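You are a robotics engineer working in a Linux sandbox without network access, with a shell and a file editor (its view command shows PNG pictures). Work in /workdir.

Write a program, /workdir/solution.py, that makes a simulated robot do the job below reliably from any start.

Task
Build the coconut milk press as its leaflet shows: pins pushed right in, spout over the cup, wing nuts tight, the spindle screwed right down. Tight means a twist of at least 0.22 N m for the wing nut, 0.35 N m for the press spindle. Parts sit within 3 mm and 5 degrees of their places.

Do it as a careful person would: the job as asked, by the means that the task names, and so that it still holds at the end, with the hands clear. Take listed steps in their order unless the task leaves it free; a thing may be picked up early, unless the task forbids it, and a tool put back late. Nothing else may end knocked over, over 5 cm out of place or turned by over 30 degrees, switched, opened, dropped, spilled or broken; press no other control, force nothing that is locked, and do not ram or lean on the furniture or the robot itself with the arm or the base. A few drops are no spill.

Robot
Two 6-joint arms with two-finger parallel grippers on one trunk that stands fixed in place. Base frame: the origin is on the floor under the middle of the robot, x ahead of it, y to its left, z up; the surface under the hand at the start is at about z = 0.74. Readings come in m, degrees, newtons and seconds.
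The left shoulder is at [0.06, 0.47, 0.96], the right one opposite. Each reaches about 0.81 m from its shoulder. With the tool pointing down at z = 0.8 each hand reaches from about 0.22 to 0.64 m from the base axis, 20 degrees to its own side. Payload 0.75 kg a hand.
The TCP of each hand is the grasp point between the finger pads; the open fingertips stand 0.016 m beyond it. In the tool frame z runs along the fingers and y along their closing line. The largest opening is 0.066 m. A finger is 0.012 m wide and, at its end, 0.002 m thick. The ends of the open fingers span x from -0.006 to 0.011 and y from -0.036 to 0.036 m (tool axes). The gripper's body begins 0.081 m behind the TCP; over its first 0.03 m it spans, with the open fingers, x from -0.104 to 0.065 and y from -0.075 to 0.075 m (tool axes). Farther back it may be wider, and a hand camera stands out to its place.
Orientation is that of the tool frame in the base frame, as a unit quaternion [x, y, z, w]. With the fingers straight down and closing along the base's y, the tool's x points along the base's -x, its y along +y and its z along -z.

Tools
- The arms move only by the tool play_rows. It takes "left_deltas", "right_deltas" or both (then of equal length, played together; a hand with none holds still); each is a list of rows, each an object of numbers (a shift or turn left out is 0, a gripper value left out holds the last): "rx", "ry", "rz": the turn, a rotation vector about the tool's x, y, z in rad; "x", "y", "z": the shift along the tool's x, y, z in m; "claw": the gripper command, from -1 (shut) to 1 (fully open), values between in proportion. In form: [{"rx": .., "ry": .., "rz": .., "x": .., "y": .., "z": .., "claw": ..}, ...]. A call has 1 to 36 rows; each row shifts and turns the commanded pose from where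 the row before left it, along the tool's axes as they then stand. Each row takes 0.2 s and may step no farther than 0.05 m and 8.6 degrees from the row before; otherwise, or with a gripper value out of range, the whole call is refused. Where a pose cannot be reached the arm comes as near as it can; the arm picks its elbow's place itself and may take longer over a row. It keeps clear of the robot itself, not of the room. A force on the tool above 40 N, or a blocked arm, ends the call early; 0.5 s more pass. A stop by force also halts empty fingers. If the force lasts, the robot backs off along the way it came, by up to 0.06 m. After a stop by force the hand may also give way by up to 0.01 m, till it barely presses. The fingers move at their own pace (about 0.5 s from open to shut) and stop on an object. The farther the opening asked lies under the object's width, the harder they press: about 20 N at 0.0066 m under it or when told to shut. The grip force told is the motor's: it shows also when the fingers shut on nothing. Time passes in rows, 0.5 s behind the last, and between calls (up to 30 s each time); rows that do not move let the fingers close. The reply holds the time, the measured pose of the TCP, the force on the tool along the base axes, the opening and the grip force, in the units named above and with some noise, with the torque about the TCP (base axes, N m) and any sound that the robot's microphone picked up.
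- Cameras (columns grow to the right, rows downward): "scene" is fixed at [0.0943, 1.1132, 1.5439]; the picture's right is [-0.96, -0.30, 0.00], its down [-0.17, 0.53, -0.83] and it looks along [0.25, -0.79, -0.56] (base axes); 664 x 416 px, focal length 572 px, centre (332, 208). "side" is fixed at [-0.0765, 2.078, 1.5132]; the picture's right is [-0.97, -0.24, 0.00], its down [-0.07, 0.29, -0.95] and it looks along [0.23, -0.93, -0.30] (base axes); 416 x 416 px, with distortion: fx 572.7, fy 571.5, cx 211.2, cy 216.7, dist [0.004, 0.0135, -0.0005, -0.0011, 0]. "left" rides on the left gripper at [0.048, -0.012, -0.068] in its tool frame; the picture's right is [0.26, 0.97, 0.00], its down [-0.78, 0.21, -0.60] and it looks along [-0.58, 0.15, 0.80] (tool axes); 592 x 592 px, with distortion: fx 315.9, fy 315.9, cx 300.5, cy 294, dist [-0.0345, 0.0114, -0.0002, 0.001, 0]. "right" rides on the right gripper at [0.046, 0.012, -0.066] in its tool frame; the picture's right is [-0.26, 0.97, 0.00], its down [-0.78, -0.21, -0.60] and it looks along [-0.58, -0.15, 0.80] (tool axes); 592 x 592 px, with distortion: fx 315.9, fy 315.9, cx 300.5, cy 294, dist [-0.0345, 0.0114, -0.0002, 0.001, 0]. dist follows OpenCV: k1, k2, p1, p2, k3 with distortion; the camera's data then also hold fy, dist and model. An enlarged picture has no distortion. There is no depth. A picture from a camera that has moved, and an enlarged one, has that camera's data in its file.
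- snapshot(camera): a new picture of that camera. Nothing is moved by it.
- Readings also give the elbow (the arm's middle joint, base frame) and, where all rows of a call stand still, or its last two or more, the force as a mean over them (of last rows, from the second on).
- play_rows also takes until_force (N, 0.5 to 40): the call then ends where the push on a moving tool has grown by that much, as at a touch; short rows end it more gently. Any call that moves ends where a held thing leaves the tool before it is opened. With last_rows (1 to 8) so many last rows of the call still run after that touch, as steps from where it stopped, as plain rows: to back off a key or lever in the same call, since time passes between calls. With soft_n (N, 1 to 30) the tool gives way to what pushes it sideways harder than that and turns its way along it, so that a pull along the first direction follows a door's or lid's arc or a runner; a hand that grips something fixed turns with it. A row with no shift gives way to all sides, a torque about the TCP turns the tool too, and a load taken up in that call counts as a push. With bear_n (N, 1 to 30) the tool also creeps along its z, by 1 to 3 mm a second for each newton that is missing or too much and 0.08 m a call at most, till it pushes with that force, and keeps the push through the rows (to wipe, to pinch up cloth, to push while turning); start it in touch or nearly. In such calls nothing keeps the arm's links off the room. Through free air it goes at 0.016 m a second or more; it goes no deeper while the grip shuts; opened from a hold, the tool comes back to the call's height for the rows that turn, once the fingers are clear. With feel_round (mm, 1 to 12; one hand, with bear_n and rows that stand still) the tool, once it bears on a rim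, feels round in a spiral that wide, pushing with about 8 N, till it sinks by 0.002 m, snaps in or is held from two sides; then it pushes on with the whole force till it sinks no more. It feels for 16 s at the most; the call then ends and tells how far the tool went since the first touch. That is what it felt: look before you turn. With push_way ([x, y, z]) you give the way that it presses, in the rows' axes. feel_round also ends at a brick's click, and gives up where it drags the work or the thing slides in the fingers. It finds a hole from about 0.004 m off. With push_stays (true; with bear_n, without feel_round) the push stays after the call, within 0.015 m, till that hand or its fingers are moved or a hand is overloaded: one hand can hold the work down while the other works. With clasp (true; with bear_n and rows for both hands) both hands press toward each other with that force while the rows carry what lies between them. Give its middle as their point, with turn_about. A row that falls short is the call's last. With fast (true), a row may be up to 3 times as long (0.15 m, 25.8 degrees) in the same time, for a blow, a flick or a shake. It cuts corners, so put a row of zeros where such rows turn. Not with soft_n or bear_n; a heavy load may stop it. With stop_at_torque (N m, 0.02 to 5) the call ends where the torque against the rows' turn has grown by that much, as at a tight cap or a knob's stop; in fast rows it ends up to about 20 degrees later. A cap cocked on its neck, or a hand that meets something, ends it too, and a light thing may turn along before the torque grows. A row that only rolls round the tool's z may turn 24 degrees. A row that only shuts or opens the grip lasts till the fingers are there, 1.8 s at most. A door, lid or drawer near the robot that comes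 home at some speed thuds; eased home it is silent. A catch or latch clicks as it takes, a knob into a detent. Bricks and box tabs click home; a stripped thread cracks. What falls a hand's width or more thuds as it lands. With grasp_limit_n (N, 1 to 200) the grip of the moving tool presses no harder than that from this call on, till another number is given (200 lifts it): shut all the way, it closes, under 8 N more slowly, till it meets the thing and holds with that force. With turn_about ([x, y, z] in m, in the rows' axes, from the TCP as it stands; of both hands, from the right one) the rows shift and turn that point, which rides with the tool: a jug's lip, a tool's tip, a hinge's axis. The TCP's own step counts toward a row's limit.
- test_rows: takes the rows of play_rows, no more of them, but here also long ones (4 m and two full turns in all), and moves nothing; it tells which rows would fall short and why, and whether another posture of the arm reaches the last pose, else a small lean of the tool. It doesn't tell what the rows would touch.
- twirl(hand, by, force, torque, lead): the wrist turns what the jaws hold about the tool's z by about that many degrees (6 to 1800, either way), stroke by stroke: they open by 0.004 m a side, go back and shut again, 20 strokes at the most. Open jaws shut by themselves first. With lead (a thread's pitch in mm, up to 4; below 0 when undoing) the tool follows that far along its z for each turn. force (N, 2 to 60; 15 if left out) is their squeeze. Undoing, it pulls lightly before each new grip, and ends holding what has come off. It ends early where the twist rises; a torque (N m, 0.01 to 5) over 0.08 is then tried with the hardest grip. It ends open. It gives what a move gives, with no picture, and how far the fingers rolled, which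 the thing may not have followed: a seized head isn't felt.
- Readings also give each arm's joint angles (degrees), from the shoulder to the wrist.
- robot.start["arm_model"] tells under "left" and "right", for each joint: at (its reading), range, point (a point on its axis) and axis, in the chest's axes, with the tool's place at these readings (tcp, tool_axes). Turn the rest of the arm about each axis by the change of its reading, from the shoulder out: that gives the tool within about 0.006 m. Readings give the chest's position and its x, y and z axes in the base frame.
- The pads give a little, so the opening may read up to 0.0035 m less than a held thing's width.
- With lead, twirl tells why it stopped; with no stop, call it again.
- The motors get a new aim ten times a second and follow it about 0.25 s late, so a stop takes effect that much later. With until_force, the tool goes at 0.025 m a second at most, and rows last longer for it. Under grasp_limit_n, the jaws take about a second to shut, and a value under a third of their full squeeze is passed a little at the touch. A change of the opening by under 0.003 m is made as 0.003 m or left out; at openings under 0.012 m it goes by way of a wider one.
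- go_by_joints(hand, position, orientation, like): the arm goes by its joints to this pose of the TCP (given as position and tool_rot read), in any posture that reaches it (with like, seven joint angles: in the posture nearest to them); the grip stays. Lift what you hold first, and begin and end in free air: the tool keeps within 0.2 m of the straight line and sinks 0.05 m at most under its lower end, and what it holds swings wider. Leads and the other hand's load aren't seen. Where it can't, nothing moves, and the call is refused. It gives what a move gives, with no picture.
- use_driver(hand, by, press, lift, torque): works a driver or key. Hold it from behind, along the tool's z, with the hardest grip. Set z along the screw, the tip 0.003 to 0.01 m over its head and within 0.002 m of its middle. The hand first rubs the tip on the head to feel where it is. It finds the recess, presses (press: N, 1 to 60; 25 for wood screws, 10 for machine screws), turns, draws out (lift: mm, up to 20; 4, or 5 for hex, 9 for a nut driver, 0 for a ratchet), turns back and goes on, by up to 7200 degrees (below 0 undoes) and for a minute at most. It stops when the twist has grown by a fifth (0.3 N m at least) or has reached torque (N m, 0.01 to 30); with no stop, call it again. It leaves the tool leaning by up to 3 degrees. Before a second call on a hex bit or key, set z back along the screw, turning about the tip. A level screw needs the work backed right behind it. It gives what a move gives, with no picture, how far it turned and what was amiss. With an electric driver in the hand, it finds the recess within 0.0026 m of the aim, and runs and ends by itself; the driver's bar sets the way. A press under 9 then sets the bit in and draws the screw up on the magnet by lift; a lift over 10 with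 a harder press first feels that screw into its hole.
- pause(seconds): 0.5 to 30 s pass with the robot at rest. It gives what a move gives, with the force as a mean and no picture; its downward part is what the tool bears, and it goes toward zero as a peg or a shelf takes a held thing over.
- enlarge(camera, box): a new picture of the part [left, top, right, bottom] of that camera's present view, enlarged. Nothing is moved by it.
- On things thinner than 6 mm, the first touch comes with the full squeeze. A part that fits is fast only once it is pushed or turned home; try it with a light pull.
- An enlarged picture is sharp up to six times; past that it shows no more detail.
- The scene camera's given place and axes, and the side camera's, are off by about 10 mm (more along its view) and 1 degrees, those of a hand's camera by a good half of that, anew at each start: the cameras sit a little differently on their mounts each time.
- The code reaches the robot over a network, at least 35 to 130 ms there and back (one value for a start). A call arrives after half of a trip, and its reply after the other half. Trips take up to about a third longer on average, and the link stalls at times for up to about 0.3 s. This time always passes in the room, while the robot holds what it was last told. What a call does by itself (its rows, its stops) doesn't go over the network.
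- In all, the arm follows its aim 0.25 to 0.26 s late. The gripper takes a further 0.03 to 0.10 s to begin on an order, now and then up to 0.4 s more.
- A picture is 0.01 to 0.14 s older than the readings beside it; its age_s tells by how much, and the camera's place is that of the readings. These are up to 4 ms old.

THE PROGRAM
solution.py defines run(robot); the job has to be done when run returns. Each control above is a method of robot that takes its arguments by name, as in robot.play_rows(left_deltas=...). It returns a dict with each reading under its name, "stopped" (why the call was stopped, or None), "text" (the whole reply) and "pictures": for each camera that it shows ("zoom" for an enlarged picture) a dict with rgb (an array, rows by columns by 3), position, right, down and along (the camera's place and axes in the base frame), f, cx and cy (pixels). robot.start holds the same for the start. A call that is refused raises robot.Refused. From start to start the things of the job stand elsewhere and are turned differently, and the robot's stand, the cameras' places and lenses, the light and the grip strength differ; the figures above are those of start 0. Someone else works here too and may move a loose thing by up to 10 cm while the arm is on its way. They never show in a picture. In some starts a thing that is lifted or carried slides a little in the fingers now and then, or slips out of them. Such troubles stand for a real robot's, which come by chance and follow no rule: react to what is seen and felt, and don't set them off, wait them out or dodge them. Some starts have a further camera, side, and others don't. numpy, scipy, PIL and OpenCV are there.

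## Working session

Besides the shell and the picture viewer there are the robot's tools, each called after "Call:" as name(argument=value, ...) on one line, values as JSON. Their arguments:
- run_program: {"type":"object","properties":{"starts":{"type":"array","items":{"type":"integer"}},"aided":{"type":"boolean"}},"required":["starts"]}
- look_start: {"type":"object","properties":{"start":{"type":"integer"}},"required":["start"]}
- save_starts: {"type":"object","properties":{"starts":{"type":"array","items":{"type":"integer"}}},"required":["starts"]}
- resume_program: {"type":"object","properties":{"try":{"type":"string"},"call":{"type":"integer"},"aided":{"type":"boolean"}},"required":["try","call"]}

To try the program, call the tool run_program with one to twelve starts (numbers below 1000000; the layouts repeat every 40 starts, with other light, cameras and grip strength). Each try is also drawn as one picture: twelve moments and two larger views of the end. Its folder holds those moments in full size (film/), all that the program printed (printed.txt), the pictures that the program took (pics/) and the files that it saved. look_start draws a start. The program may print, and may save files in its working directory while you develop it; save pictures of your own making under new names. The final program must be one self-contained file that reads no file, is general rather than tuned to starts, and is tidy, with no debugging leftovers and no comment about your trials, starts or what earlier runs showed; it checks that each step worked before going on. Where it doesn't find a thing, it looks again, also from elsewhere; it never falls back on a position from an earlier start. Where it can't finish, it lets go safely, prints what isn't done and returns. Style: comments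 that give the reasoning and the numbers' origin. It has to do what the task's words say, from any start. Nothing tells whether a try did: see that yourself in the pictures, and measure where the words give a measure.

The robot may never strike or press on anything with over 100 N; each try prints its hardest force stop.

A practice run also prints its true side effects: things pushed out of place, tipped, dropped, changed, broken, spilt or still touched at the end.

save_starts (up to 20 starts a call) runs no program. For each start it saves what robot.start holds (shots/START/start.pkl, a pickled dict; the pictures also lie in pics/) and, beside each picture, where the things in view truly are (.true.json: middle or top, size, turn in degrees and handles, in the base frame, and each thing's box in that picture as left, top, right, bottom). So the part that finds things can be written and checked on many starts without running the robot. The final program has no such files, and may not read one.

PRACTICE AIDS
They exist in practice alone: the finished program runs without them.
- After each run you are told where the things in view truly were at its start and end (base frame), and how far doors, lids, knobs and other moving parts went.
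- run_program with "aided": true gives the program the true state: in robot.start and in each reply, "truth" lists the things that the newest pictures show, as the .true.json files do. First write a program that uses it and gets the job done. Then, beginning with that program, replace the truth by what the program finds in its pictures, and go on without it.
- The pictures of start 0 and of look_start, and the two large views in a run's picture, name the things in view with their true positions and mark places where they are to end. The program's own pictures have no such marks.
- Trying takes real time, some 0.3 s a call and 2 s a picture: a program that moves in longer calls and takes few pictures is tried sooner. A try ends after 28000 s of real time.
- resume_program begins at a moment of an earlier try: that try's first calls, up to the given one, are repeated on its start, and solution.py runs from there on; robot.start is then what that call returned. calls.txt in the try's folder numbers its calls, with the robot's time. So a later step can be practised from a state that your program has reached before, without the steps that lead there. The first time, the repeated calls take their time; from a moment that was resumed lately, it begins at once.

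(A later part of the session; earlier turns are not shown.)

View /workdir/v/o6.png

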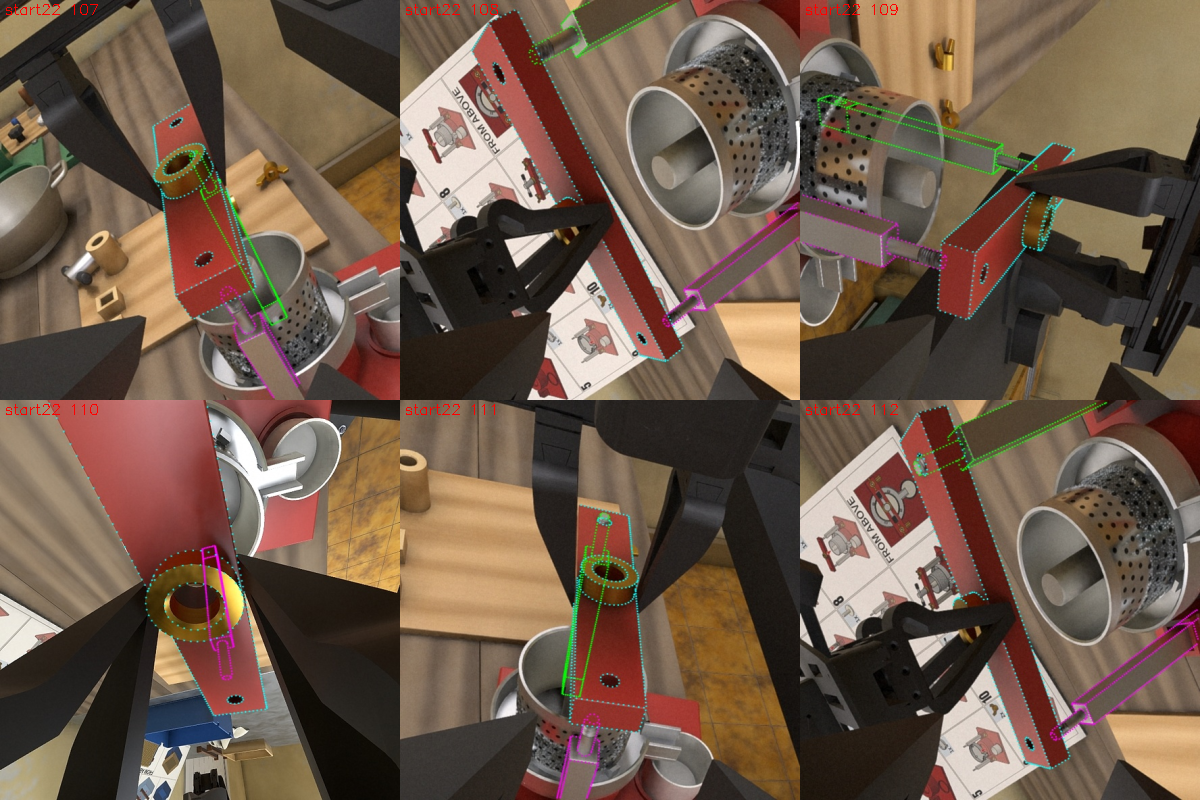

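```bash
cd /workdir; for r in runs/03[2-5]_*; do if grep -q "^## crosshead" $r/log.txt; then echo "== $r"; W=110 dev/lg $(basename $r) "^## crosshead" "checkpoint crosshead" | grep "plan\|apart\| F \|Trouble\|inspect" | head -9; fi; done | head -150
```

```text
== runs/034_start9
crosshead plan 0.86 ('right', ([0., 0., 9.]), 31, 30) 0.0s
 studs apart 160.8
 F 0 short 23.9 [-1.35 0.28] [-9.7 -9.2 -3.8]
 F 1 short 23.5 [-1.29 -0.25] [ 6.8 6.1 -2.7]
 F 3 short 12.4 [ 1.21 -1.99] [11.5 10.7 -3.2]
 F 3 short 7.7 [ 1.36 -1.4 ] [ 7.3 7.8 -2.6]
 F 3 short 4.2 [ 1.41 -1.08] [-1.2 -1.1 -0.4]
 F 3 short 3.0 [ 0.76 -0.04] [0.2 0.3 1.9]
 F 3 short 2.2 [0.7 0.27] [0.8 0.9 1.3]
== runs/035_start15
crosshead plan 1.18 True ('right', ([0., 0., 9.]), 34, 20, 20, ([0.39, 0.03, 0.89])) 0.0s
 studs apart 160.5
 F 0 short 22.1 [1.16 1.21] [ -7. -10.6 -4. ]
 F 0 short 4.4 [0.44 3.13] [-0.7 0.9 0.9]
 F 0 short 1.8 [0.12 3.49] [1.3 0.4 1.8]
 F 1 short 0.7 [0.72 1.17] [-6. -9.2 0.8]
 inspect crosshead score 0.85 [ 0.45 0.14 1.03 0.24 -0.21 -0.03]
== runs/035_start16
crosshead plan 1.24 False ('right', ([0., 0., 9.]), 34, 0, 0, ([ 0.41, -0.16, 0.75])) 2.3s
crosshead plan 1.17 False ('right', ([0., 0., 9.]), 34, 0, 0, ([ 0.41, -0.16, 0.75])) 2.5s
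crosshead plan 1.14 False ('right', ([0., 0., 9.]), 34, 0, 0, ([ 0.41, -0.16, 0.75])) 2.4s
crosshead plan 1.12 False ('right', ([0., 0., 9.]), 34, 0, 0, ([ 0.41, -0.16, 0.75])) 2.3s
Trouble: the crosshead doesn't come to lie within reach.
crosshead plan 1.12 False ('right', ([0., 0., 9.]), 34, 0, 0, ([ 0.41, -0.16, 0.75])) 3.0s
crosshead plan 1.16 False ('right', ([0., 0., 9.]), 34, 0, 0, ([ 0.41, -0.16, 0.75])) 2.2s
crosshead plan 1.22 False ('right', ([0., 0., 9.]), 34, 0, 0, ([ 0.41, -0.16, 0.75])) 2.2s
crosshead plan 1.18 False ('right', ([0., 0., 9.]), 34, 0, 0, ([ 0.41, -0.16, 0.75])) 2.4s
== runs/035_start17
crosshead plan 1.41 True ('right', ([0., 0., 9.]), 34, 31, 30, ([0.39, 0.04, 0.89])) 0.0s
 studs apart 160.5
 F 0 short 24.1 [-0.12 -0.42] [-7.1 -8.9 -4.4]
 F 1 short 24.0 [-0.85 0.31] [-1.2 -1.9 -1.3]
 F 3 short 13.7 [ 3.14 -0.18] [ 6.7 9. -3.6]
 F 3 short 10.3 [2.09 0.27] [ 4.4 7.1 -2.4]
 F 3 short 6.6 [1.69 0.11] [ 0.7 1.4 -0.3]
 F 3 short 4.3 [ 1.5 -0.14] [-1.2 -0.5 -0.9]
 F 3 short 3.2 [0.55 0.48] [0.5 1.9 1.7]
== runs/035_start18
crosshead plan 1.58 True ('right', ([0., 0., 9.]), 34, 30, 30, ([ 0.48, -0.04, 0.89])) 0.0s
 studs apart 160.5
 F 0 short 29.9 [-2.5 0.94] [-7.4 -6.9 -1.5]
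 F 1 short 29.7 [ 0.01 -0.12] [ 7.6 7.8 -0.2]
 F 3 short 26.8 [ 1.37 -0.52] [ 8.8 7.2 -1.5]
 F 3 short 26.8 [ 1.35 -0.73] [ 1.4 1.3 -2.8]
 F 4 short 20.2 [ 0.76 -0.63] [ 8.5 7.6 -0.2]
 F 4 short 20.1 [-0.85 -0.37] [7.9 7.4 2. ]
 F 6 short 19.3 [-2.98 -2.8 ] [5.8 3.4 2.8]
== runs/035_start19
crosshead plan 3.38 False ('right', ([0., 0., 9.]), 34, 2, 0, ([ 0.33, -0.26, 0.74])) 2.1s
crosshead plan 1.23 True ('right', ([0., 0., 9.]), 34, 30, 30, ([0.41, 0.03, 0.89])) 0.0s
 studs apart 161.1
 F 0 short 22.7 [0.76 0.55] [-6.3 -8.8 -3.7]
 F 0 short 3.0 [-0.44 2.16] [0.8 0.7 1.3]
 F 0 short 0.3 [-1.12 1.8 ] [1.9 2.9 1.8]
 inspect crosshead score 0.89 [-0.22 0.91 -0.16 0.15 -0.46 0. ]
== runs/035_start20
crosshead plan 1.72 True ('right', ([0., 0., 9.]), 34, 30, 30, ([0.4 , 0.04, 0.89])) 0.0s
 studs apart 160.7
 F 0 short 23.5 [-0.5 0.17] [-6. -7.7 -4.3]
 F 0 short 1.4 [-0.12 1.53] [1.4 0.7 0.9]
 F 1 short 1.0 [0.21 1.75] [2.9 1.6 1.3]
 inspect crosshead score 0.89 [ 0.44 0.86 -0.36 0.04 -0.12 -0.16]
== runs/035_start21
crosshead plan 1.21 True ('right', ([0., 0., 9.]), 34, 10, 10, ([ 0.38, -0.03, 0.89])) 0.0s
 studs apart 161.0
 F 0 short 21.4 [-0.66 1.18] [-6.2 -7.8 -2.2]
 F 0 short 0.8 [-0.79 2.7 ] [0.3 0.3 7.1]
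 inspect crosshead score 0.85 [ 0.61 0.4 -0.22 -0.03 0.25 -0.08]
== runs/035_start22
crosshead plan 0.84 True ('right', ([0., 0., 9.]), 34, 10, 10, ([ 0.39, -0.04, 0.89])) 0.0s
 studs apart 161.0
 F 0 short 24.5 [-0.58 -0.09] [ 6.5 8.8 -1.7]
 F 1 short 23.5 [ 0.67 -0.76] [0.6 0.9 0.9]
 F 1 short 23.1 [ 0.73 -0.54] [1.7 2.1 0.9]
 F 3 short 19.2 [-1.12 2.47] [-7.5 -9.1 -2.1]
 F 3 short 19.0 [-0.43 2.49] [-3.8 -6.7 3.5]
 F 4 short 18.5 [1.56 3.22] [-5.9 -8.4 1.6]
 F 6 short 17.7 [1.56 4.27] [-6. -9.7 3.5]
```

```bash
cd /workdir; W=150 dev/lg 035_start21 "^## spindle" | grep -v "stroke\|  z \|^ z " | head -75
```

```text
## spindle
spindle plan 3.25 True ('right', ([ 0. , 22.5, 77. ]), 10, 35, 90, ([ 0.38, -0.03, 0.9 ])) 6.4s
 v164 hover 0.74 [ 1.34 1.1 1.29 0.53 -0.47 0.77]
 width 13.7 of 10.0 [-0.92 -0.78 1.59 -0.19 0.27 -0.22]
Trouble: the fingers shut to 14 mm on the spindle.
spindle plan 3.17 True ('right', ([ 0. , 22.5, 77. ]), 10, 15, 90, ([ 0.38, -0.03, 0.9 ])) 8.0s
 v165 hover 0.77 [ 0.74 0.4 -1.04 -1.82 -0.57 -2.03]
 width 14.0 of 10.0 [-1.72 -0.84 0.31 -0.23 0.58 -0.09]
Trouble: the fingers shut to 14 mm on the spindle.
spindle plan 3.22 True ('right', ([ 0., 0., 55.]), 24, 12, 90, ([ 0.38, -0.03, 0.9 ])) 6.5s
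 v166 hover 0.77 [ 0.92 1.91 0.32 0.86 0.93 -2.93]
 width 23.0 of 24.0 [ 0.5 0.58 -0.28 -0.01 -0.24 0.15]
 lined up, doubt 0.20 [ -2.33 2.66 -21.78 0.42 -0.68 0.13]
 F 0 short 17.9 [ 1.03 -0.9 ] [-0.2 -0.2 0.3]
 F 1 short 14.9 [-0.79 0.3 ] [ 1.6 2.7 -3.6]
 F 1 short 13.3 [-0.33 -0.18] [-0.5 0.5 0.3]
 F 1 short 10.8 [-0.53 0.55] [-0.3 -0.9 0. ]
 F 1 short 9.9 [-0.2 -0.3] [ 0.7 -0.4 0.5]
 F 1 short 8.8 [-0.27 -0.63] [ 0.9 -0.6 0.6]
 F 1 short 7.8 [-0.55 -0.74] [-1.5 -2.5 1.4]
 F 1 short 7.8 [-0.48 -0.73] [-0.1 -0.4 -0.6]
 F 3 short 2.8 [-1.17 0.15] [-0.5 -3. -1.6]
 F 3 short -5.1 [-1.46 -0.26] [-2. -3.4 1.2]
 thread: short -5.1 rise 8.8 [ 2.3 5.9 -6.1]
 lined up, doubt 0.21 [ -1.2 -1.76 -28.35 -1.19 0.74 1.19]
 F 0 short 17.5 [ 0.76 -2.1 ] [0.3 1.3 1. ]
 F 1 short 15.0 [-0.27 -0.23] [-0.1 2.3 -1.7]
 F 1 short 14.7 [-0.47 -0.17] [1.3 2. 1. ]
 F 3 short 7.7 [-2.16 -0.99] [ 0.1 0.5 -1.5]
 F 3 short 3.9 [-1.28 -1.24] [-1. -0.6 -0.1]
 F 3 short 0.3 [-1.73 -1.17] [0.5 0.3 0. ]
 thread: short -5.9 rise 7.1 [ 0.4 1.4 -7.2]
 lined up, doubt 0.21 [ 0.79 -1.03 -27.08 -1.19 0.48 2.8 ]
 F 0 short 17.0 [-0.44 -1.51] [-0.2 0.8 0.4]
 F 1 short 16.3 [-0.99 -0.27] [-1.9 -1.2 -0.1]
 F 3 short 10.4 [-1.6 -1.41] [-0.4 -0.9 -1. ]
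 F 3 short 4.4 [-0.89 -1.11] [-2. -2. 1.]
 F 3 short -0.6 [-0.99 -0.67] [-0.1 -1.8 1. ]
 thread: short -5.7 rise 9.6 [ 2.8 8.1 -7. ]
Trouble: the spindle doesn't go into its place.
 v178 close spindle 0.92 [ 427.68 -196.38 756.42] tilt 91
 put down 0.92 [ 2.77 1.91 -1.3 -6.5 7.52 -0.18]
spindle plan 1.80 True ('right', ([ 0., 0., 55.]), 24, 21, 70, ([ 0.38, -0.02, 0.9 ])) 0.2s
 v179 hover 0.87 [-1.02 -0.39 1.35 -0.13 -1.34 0.2 ]
 width 23.4 of 24.0 [ 0.43 -0.97 1.18 -0.28 0.11 -0.36]
 lined up, doubt 0.20 [ 1.07 0.71 -26. 0.95 0.28 0.26]
 F 0 short 15.9 [-0.31 0.26] [-1.4 -1. 0.7]
 F 1 short 10.8 [-0.76 1.03] [-4.6 -1.6 -0.8]
 F 1 short 8.1 [-0.32 0.45] [-3.9 -2.4 -1.4]
 F 1 short 5.8 [-0.21 1.13] [-0.6 0.9 0.4]
 F 1 short 3.1 [-0.37 0.73] [ 0.9 0.7 -0.7]
 F 1 short -0.6 [-0.64 1.36] [-4.1 -0.7 -0.2]
 thread: short -7.4 rise 0.3 [ 3.3 4.8 -11.3]
 fork right lean 7 cost 0.49
 STOP 981 stopped in row 15 (right hand): the torque grew by the amount asked; the commanded pose is now the measured on
 roll 52 twist 0.05
 roll 59 twist 0.53
 roll 66 twist 0.70
 roll 72 twist 0.76
 roll 73 twist 1.54
 inspect spindle score 0.88 [-0.17 0.1 0.22 -0.15 -0.26 -0. ]
== checkpoint spindle call 992 t 2643
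The press is built.
== cpu 190 s, mem 309 MB, robot 1909.2 s, wall 2649
== checkpoint end call 994 t 2649
```

```bash
cd /workdir; for s in 15 16 17 18 19 20 21 22; do echo "== $s"; W=120 dev/lg 035_start$s "^## left pin" "checkpoint right pin" | grep "plan\|brace \|Trouble\|inspect\| F " | awk '/^ F /{l=$0; next} {if(l)print l; l=""; print}' | cut -c1-100; done | head -120
```

```text
== 15
left pin plan 3.40 False ('right', ([ 0., 0., -13.]), 14.3, 0, 0, ([ 0.33, -0.2 , 0.76])) 18.2s
left pin plan 2.10 True ('left', ([ 0., 0., -13.]), 14.3, 41, 40, ([0.37, 0.11, 0.77])) 0.7s
 brace [-101.95 -93.07 23.86] [-0.29 0.5 -0.82]
 F 19 short -4.8 [1.63 0.99] [-14.8 -3.8 -8.9]
 inspect pin score 0.67 [-3.54 0.09 0.09 0. 0.45 0.29]
 inspect pin score 0.76 [-4.16 0.07 0.01 0.02 1.69 0.61]
Trouble: the pin doesn't sit right.
left pin plan 0.44 True ('left', ([ 0., 0., -13.]), 14.3, 38, 40, ([0.38, 0.11, 0.77])) 0.0s
 brace [ 58.25 -92.84 23.87] [-0.29 0.5 -0.82]
 F 8 short 0.7 [-0.29 0.65] [-10.2 0. -3.6]
 inspect pin score 0.81 [-1.71 -0.44 -0.16 0.03 1.65 -0.34]
 inspect pin score 0.81 [-1.56 -0.39 -0.07 0.02 1.16 -0.37]
Trouble: the pin doesn't sit right.
left pin plan 0.46 True ('left', ([ 0., 0., -13.]), 14.3, 39, 40, ([0.38, 0.11, 0.77])) 0.0s
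 brace [-109.99 -56.94 28.33] [ 0. 0.34 -0.94]
 F 11 short -0.5 [-0.45 1.1 ] [-13.9 -1.1 -3.8]
 inspect pin score 0.80 [-0.8 -0.5 -0.36 0.02 1.12 1.01]
right pin plan 1.86 True ('right', ([ 0., 0., -13.]), 14.3, 39, 40, ([ 0.37, -0.05, 0.77])) 0.7s
 brace [-110.03 56.9 28.33] [-0. -0.34 -0.94]
 F 11 short -0.1 [-0.94 -1.06] [-15.1 -4.3 1. ]
 inspect pin score 0.79 [-0.57 -0.19 -0.56 0.01 0.67 0.37]
pan plan 0.18 True ('left', ([-29.25, -50.66, 24. ]), 3, 20, 20, ([0.39, 0.03, 0.79])) 0.1s
 F 1 short -0.5 [0.32 0.8 ] [ 2. -0.7 5.9]
 inspect pan score 0.83 [ 0.6 -0.6 -0.23 0.03 -0. -0.04]
basket plan 0.06 True ('left', ([ 0. , 41.5, 54. ]), 2, 20, 30, ([0.39, 0.03, 0.8 ])) 0.0s
 F 1 short 0.3 [0.25 0.4 ] [-1.1 2.3 0.1]
 inspect basket score 0.81 [-0.21 1.38 -0.31 0.01 0.01 -0. ]
plunger plan 0.15 True ('left', ([ 0., 0., 60.]), 22, 14, 20, ([0.39, 0.03, 0.8 ])) 0.0s
 F 4 short 1.2 [1.65 0.11] [-0.4 -1.7 2.2]
 inspect plunger score 0.74 [ 0.81 -0.63 0.56 0.02 0.1 -0. ]
crosshead plan 1.18 True ('right', ([0., 0., 9.]), 34, 20, 20, ([0.39, 0.03, 0.89])) 0.0s
 F 1 short 0.7 [0.72 1.17] [-6. -9.2 0.8]
 inspect crosshead score 0.85 [ 0.45 0.14 1.03 0.24 -0.21 -0.03]
left nut plan 2.23 True ('right', ([ 0., 0., 19.]), 41.5, 40, 50, ([0.39, 0.11, 0.91])) 0.1s
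 F 0 short -0.8 [ 0.56 -0.83] [-1.2 -2.2 3.8]
 inspect wing nut score 0.83 [ 0.04 -0.01 -0.57 0.29 -0.13 0. ]
right nut plan 1.68 True ('right', ([ 0., 0., 19.]), 41.5, 1, 90, ([ 0.39, -0.05, 0.91])) 0.1s
 F 0 short 0.0 [-0.42 -0.11] [-5.8 -4.1 5.9]
Trouble: the wing nut isn't where it was seen.
== 16
left pin plan 2.34 False ('right', ([ 0., 0., -13.]), 14.3, 10, 10, ([0.37, 0.04, 0.76])) 18.1s
left pin plan 1.33 True ('left', ([ 0., 0., -13.]), 14.3, 11, 46, ([0.42, 0.2 , 0.77])) 0.4s
 brace [-110.48 -87.2 28.29] [ 0.17 0.3 -0.94]
 F 13 short -0.8 [ 0.72 -0.51] [-18. -0.6 5. ]
 inspect pin score 0.83 [-0.52 0.53 -0.2 0.01 -0.08 0.15]
right pin plan 1.28 True ('right', ([ 0., 0., -13.]), 14.3, 11, 31, ([0.44, 0.04, 0.77])) 0.7s
 brace [-110.55 81.23 28. ] [ 0. 0. -1.]
 F 13 short -4.2 [ 1.34 -1.59] [-23.1 -11.3 1.1]
 inspect pin score 0.82 [-0.4 0.02 -0.19 0.01 -0.05 -0.21]
pan plan 0.11 True ('left', ([58.5, 0. , 24. ]), 3, 10, 10, ([0.45, 0.12, 0.79])) 0.1s
 F 1 short 1.0 [ 0.2 -0.22] [-3.7 2.1 0.3]
 inspect pan score 0.83 [-0.25 0.74 -0.21 -0.01 -0.05 -0.53]
basket plan 0.00 True ('left', ([ 0. , 41.5, 54. ]), 2, 10, 10, ([0.45, 0.12, 0.8 ])) 0.0s
 F 1 short 0.0 [ 1.64 -0.18] [ 2.1 -1.8 0.4]
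 inspect basket score 0.81 [-0.79 0.17 -0.31 0.06 -0.03 -0. ]
plunger plan 0.23 True ('left', ([ 0., 0., 60.]), 22, 20, 20, ([0.45, 0.12, 0.8 ])) 0.1s
 F 4 short 0.9 [-2.08 0.02] [-0.6 0. 4.7]
 inspect plunger score 0.66 [-0.19 0.16 0.63 0.12 -0.43 0. ]
crosshead plan 1.24 False ('right', ([0., 0., 9.]), 34, 0, 0, ([ 0.41, -0.16, 0.75])) 2.3s
crosshead plan 1.17 False ('right', ([0., 0., 9.]), 34, 0, 0, ([ 0.41, -0.16, 0.75])) 2.5s
crosshead plan 1.14 False ('right', ([0., 0., 9.]), 34, 0, 0, ([ 0.41, -0.16, 0.75])) 2.4s
crosshead plan 1.12 False ('right', ([0., 0., 9.]), 34, 0, 0, ([ 0.41, -0.16, 0.75])) 2.3s
Trouble: the crosshead doesn't come to lie within reach.
crosshead plan 1.12 False ('right', ([0., 0., 9.]), 34, 0, 0, ([ 0.41, -0.16, 0.75])) 3.0s
crosshead plan 1.16 False ('right', ([0., 0., 9.]), 34, 0, 0, ([ 0.41, -0.16, 0.75])) 2.2s
crosshead plan 1.22 False ('right', ([0., 0., 9.]), 34, 0, 0, ([ 0.41, -0.16, 0.75])) 2.2s
crosshead plan 1.18 False ('right', ([0., 0., 9.]), 34, 0, 0, ([ 0.41, -0.16, 0.75])) 2.4s
Trouble: the crosshead doesn't come to lie within reach.
crosshead plan 1.01 False ('right', ([0., 0., 9.]), 34, 0, 0, ([ 0.41, -0.16, 0.75])) 2.3s
crosshead plan 0.96 False ('right', ([0., 0., 9.]), 34, 0, 0, ([ 0.41, -0.16, 0.75])) 2.2s
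crosshead plan 1.09 False ('right', ([0., 0., 9.]), 34, 0, 0, ([ 0.41, -0.16, 0.75])) 2.2s
crosshead plan 1.17 False ('right', ([0., 0., 9.]), 34, 0, 0, ([ 0.41, -0.16, 0.75])) 2.2s
Trouble: the crosshead doesn't come to lie within reach.
crosshead plan 1.02 False ('right', ([0., 0., 9.]), 34, 0, 0, ([ 0.41, -0.16, 0.75])) 2.4s
crosshead plan 1.19 False ('right', ([0., 0., 9.]), 34, 0, 0, ([ 0.41, -0.16, 0.75])) 2.2s
crosshead plan 1.18 False ('right', ([0., 0., 9.]), 34, 0, 0, ([ 0.41, -0.16, 0.75])) 2.2s
crosshead plan 1.19 False ('right', ([0., 0., 9.]), 34, 0, 0, ([ 0.41, -0.16, 0.75])) 2.3s
Trouble: the crosshead doesn't come to lie within reach.
crosshead plan 1.10 False ('right', ([0., 0., 9.]), 34, 0, 0, ([ 0.41, -0.16, 0.75])) 2.2s
crosshead plan 1.00 False ('right', ([0., 0., 9.]), 34, 0, 0, ([ 0.41, -0.16, 0.75])) 3.5s
crosshead plan 1.18 False ('right', ([0., 0., 9.]), 34, 0, 0, ([ 0.41, -0.16, 0.75])) 2.3s
crosshead plan 1.18 False ('right', ([0., 0., 9.]), 34, 0, 0, ([ 0.41, -0.16, 0.75])) 2.3s
Trouble: the crosshead doesn't come to lie within reach.
crosshead plan 1.22 False ('right', ([0., 0., 9.]), 34, 0, 0, ([ 0.41, -0.16, 0.75])) 2.4s
crosshead plan 0.98 False ('right', ([0., 0., 9.]), 34, 0, 0, ([ 0.41, -0.16, 0.75])) 2.5s
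crosshead plan 1.04 False ('right', ([0., 0., 9.]), 34, 0, 0, ([ 0.41, -0.16, 0.75])) 2.2s
crosshead plan 1.19 False ('right', ([0., 0., 9.]), 34, 0, 0, ([ 0.41, -0.16, 0.75])) 2.2s
Trouble: the crosshead doesn't come to lie within reach.
== 17
left pin plan 3.14 False ('right', ([ 0., 0., -13.]), 14.3, 10, 10, ([ 0.36, -0.13, 0.76])) 16.7s
left pin plan 1.67 True ('left', ([ 0., 0., -13.]), 14.3, 40, 40, ([0.37, 0.12, 0.77])) 0.8s
 brace [-103.91 -90.24 26.35] [-0.17 0.3 -0.94]
 F 11 short 0.5 [ 0.31 -0.46] [-11.5 -1.5 -7.8]
 inspect pin score 0.84 [-1.3 0.03 0.21 -0.19 2.4 0.19]
 inspect pin score 0.84 [-1.32 -0.03 0.13 -0.22 2.74 0.11]
Trouble: the pin doesn't sit right.
left pin plan 0.76 True ('left', ([ 0., 0., -13.]), 14.3, 37, 40, ([0.37, 0.12, 0.77])) 0.0s
 brace [-109.95 -87.26 28.29] [-0.17 0.3 -0.94]
 F 11 short -0.1 [ 0.71 -0.34] [-14.5 -4.3 -2.5]
 inspect pin score 0.77 [-0.6 -0.48 -0.26 -0.03 0.34 0.24]
right pin plan 1.52 True ('right', ([ 0., 0., -13.]), 14.3, 22, 40, ([ 0.38, -0.04, 0.77])) 0.4s
 brace [-109.54 87.19 28.29] [-0.17 -0.3 -0.94]
 F 13 short -0.3 [-1.92 0.12] [-19.6 -7.7 5. ]
 inspect pin score 0.82 [-1.02 -0.23 0.23 -0.16 1.96 2.02]
pan plan 0.08 True ('left', ([58.5, 0. , 24. ]), 3, 10, 10, ([0.39, 0.04, 0.79])) 0.1s
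 F 3 short -0.5 [ 0.76 -0.93] [ 4.3 -6. -2.7]
 inspect pan score 0.77 [ 0.4 0.73 -0.25 0.04 -0.08 -0.12]
basket plan 0.00 True ('left', ([ 0. , 41.5, 54. ]), 2, 1, 0, ([0.39, 0.04, 0.8 ])) 0.0s
 F 1 short 0.8 [-0.71 -0.39] [-2.7 3.6 0. ]
 inspect basket score 0.84 [-0.49 0.13 -0.29 0.1 0.03 -0. ]
plunger plan 0.01 True ('left', ([ 0., 0., 60.]), 22, 10, 10, ([0.39, 0.04, 0.8 ])) 0.0s
 F 0 short 0.8 [0.25 0.16] [-0.7 -0.6 6. ]
 inspect plunger score 0.71 [ 0.34 -0.97 1.11 0.04 -0.35 0. ]
crosshead plan 1.41 True ('right', ([0., 0., 9.]), 34, 31, 30, ([0.39, 0.04, 0.89])) 0.0s
 F 3 short 0.6 [-0.68 -0.11] [1.4 0.8 0.2]
 inspect crosshead score 0.86 [ 0.37 -0.35 0.07 0.27 0.07 0.16]
left nut plan 3.05 False ('right', ([ 0., 0., 19.]), 41.5, 1, 0, ([ 0.43, -0.31, 0.76])) 6.8s
left nut plan 1.71 True ('right', ([ 0., 0., 19.]), 41.5, 40, 50, ([0.38, 0.12, 0.91])) 0.1s
 F 0 short -0.4 [ 0. -0.72] [2.2 2.4 3.3]
```

```bash
cd /workdir; for r in runs/03[0-5]_*; do awk -v r=$(basename $r) '/^## /{s=$2 $3} / F [0-9]+ short/{f=$2" "$4} /plan /{p=$0} /thread:/{n=split(p,a,", "); print r, s, "lastF", f, $0}' $r/log.txt; done | sed 's/  */ /g' | cut -c1-120
```

```text
031_start5 lastF 0 -0.1 thread: short -1.6 rise 0.8 [ 1.5 0.5 -9.1]
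032_start5 lastF 0 -0.4 thread: short -0.9 rise 1.0 [ 2.7 2.2 -11.3]
032_start5 lastF 0 -1.5 thread: short -11.6 rise 0.2 [ 3.3 4.5 -8.4]
035_start15 leftnut lastF 0 -0.8 thread: short -1.3 rise 0.4 [-0.8 -5.8 -7.2]
035_start15 rightnut lastF 0 0.0 thread: short -0.6 rise 0.3 [ 9.6 12.6 -7.8]
035_start17 leftnut lastF 0 -0.4 thread: short -0.7 rise 0.7 [ 0. -0.7 -6.6]
035_start17 rightnut lastF 0 0.8 thread: short -0.5 rise 0.2 [-0.4 -0.8 -7.6]
035_start17 spindle lastF 3 -0.7 thread: short -5.4 rise 5.6 [ 0.7 1.4 -6.8]
035_start17 spindle lastF 0 0.3 thread: short -5.1 rise 2.8 [ 1.7 -0.2 -7.1]
035_start18 leftnut lastF 0 0.4 thread: short -0.9 rise 1.1 [-1.1 -3.4 -7.6]
035_start19 leftnut lastF 6 2.4 thread: short -3.0 rise 0.4 [-2.2 -5.5 -4.7]
035_start19 rightnut lastF 0 0.7 thread: short -0.0 rise 0.6 [ 4.2 3.8 -8. ]
035_start19 spindle lastF 1 -0.1 thread: short -7.2 rise 0.0 [ 3.4 3.4 -8.9]
035_start21 leftnut lastF 0 -0.3 thread: short -0.8 rise 0.6 [ 1. 2.2 -5.3]
035_start21 rightnut lastF 0 -0.3 thread: short 0.3 rise 0.5 [ 2.3 1.1 -7.9]
035_start21 spindle lastF 3 -5.1 thread: short -5.1 rise 8.8 [ 2.3 5.9 -6.1]
035_start21 spindle lastF 3 0.3 thread: short -5.9 rise 7.1 [ 0.4 1.4 -7.2]
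035_start21 spindle lastF 3 -0.6 thread: short -5.7 rise 9.6 [ 2.8 8.1 -7. ]
035_start21 spindle lastF 1 -0.6 thread: short -7.4 rise 0.3 [ 3.3 4.8 -11.3]
```

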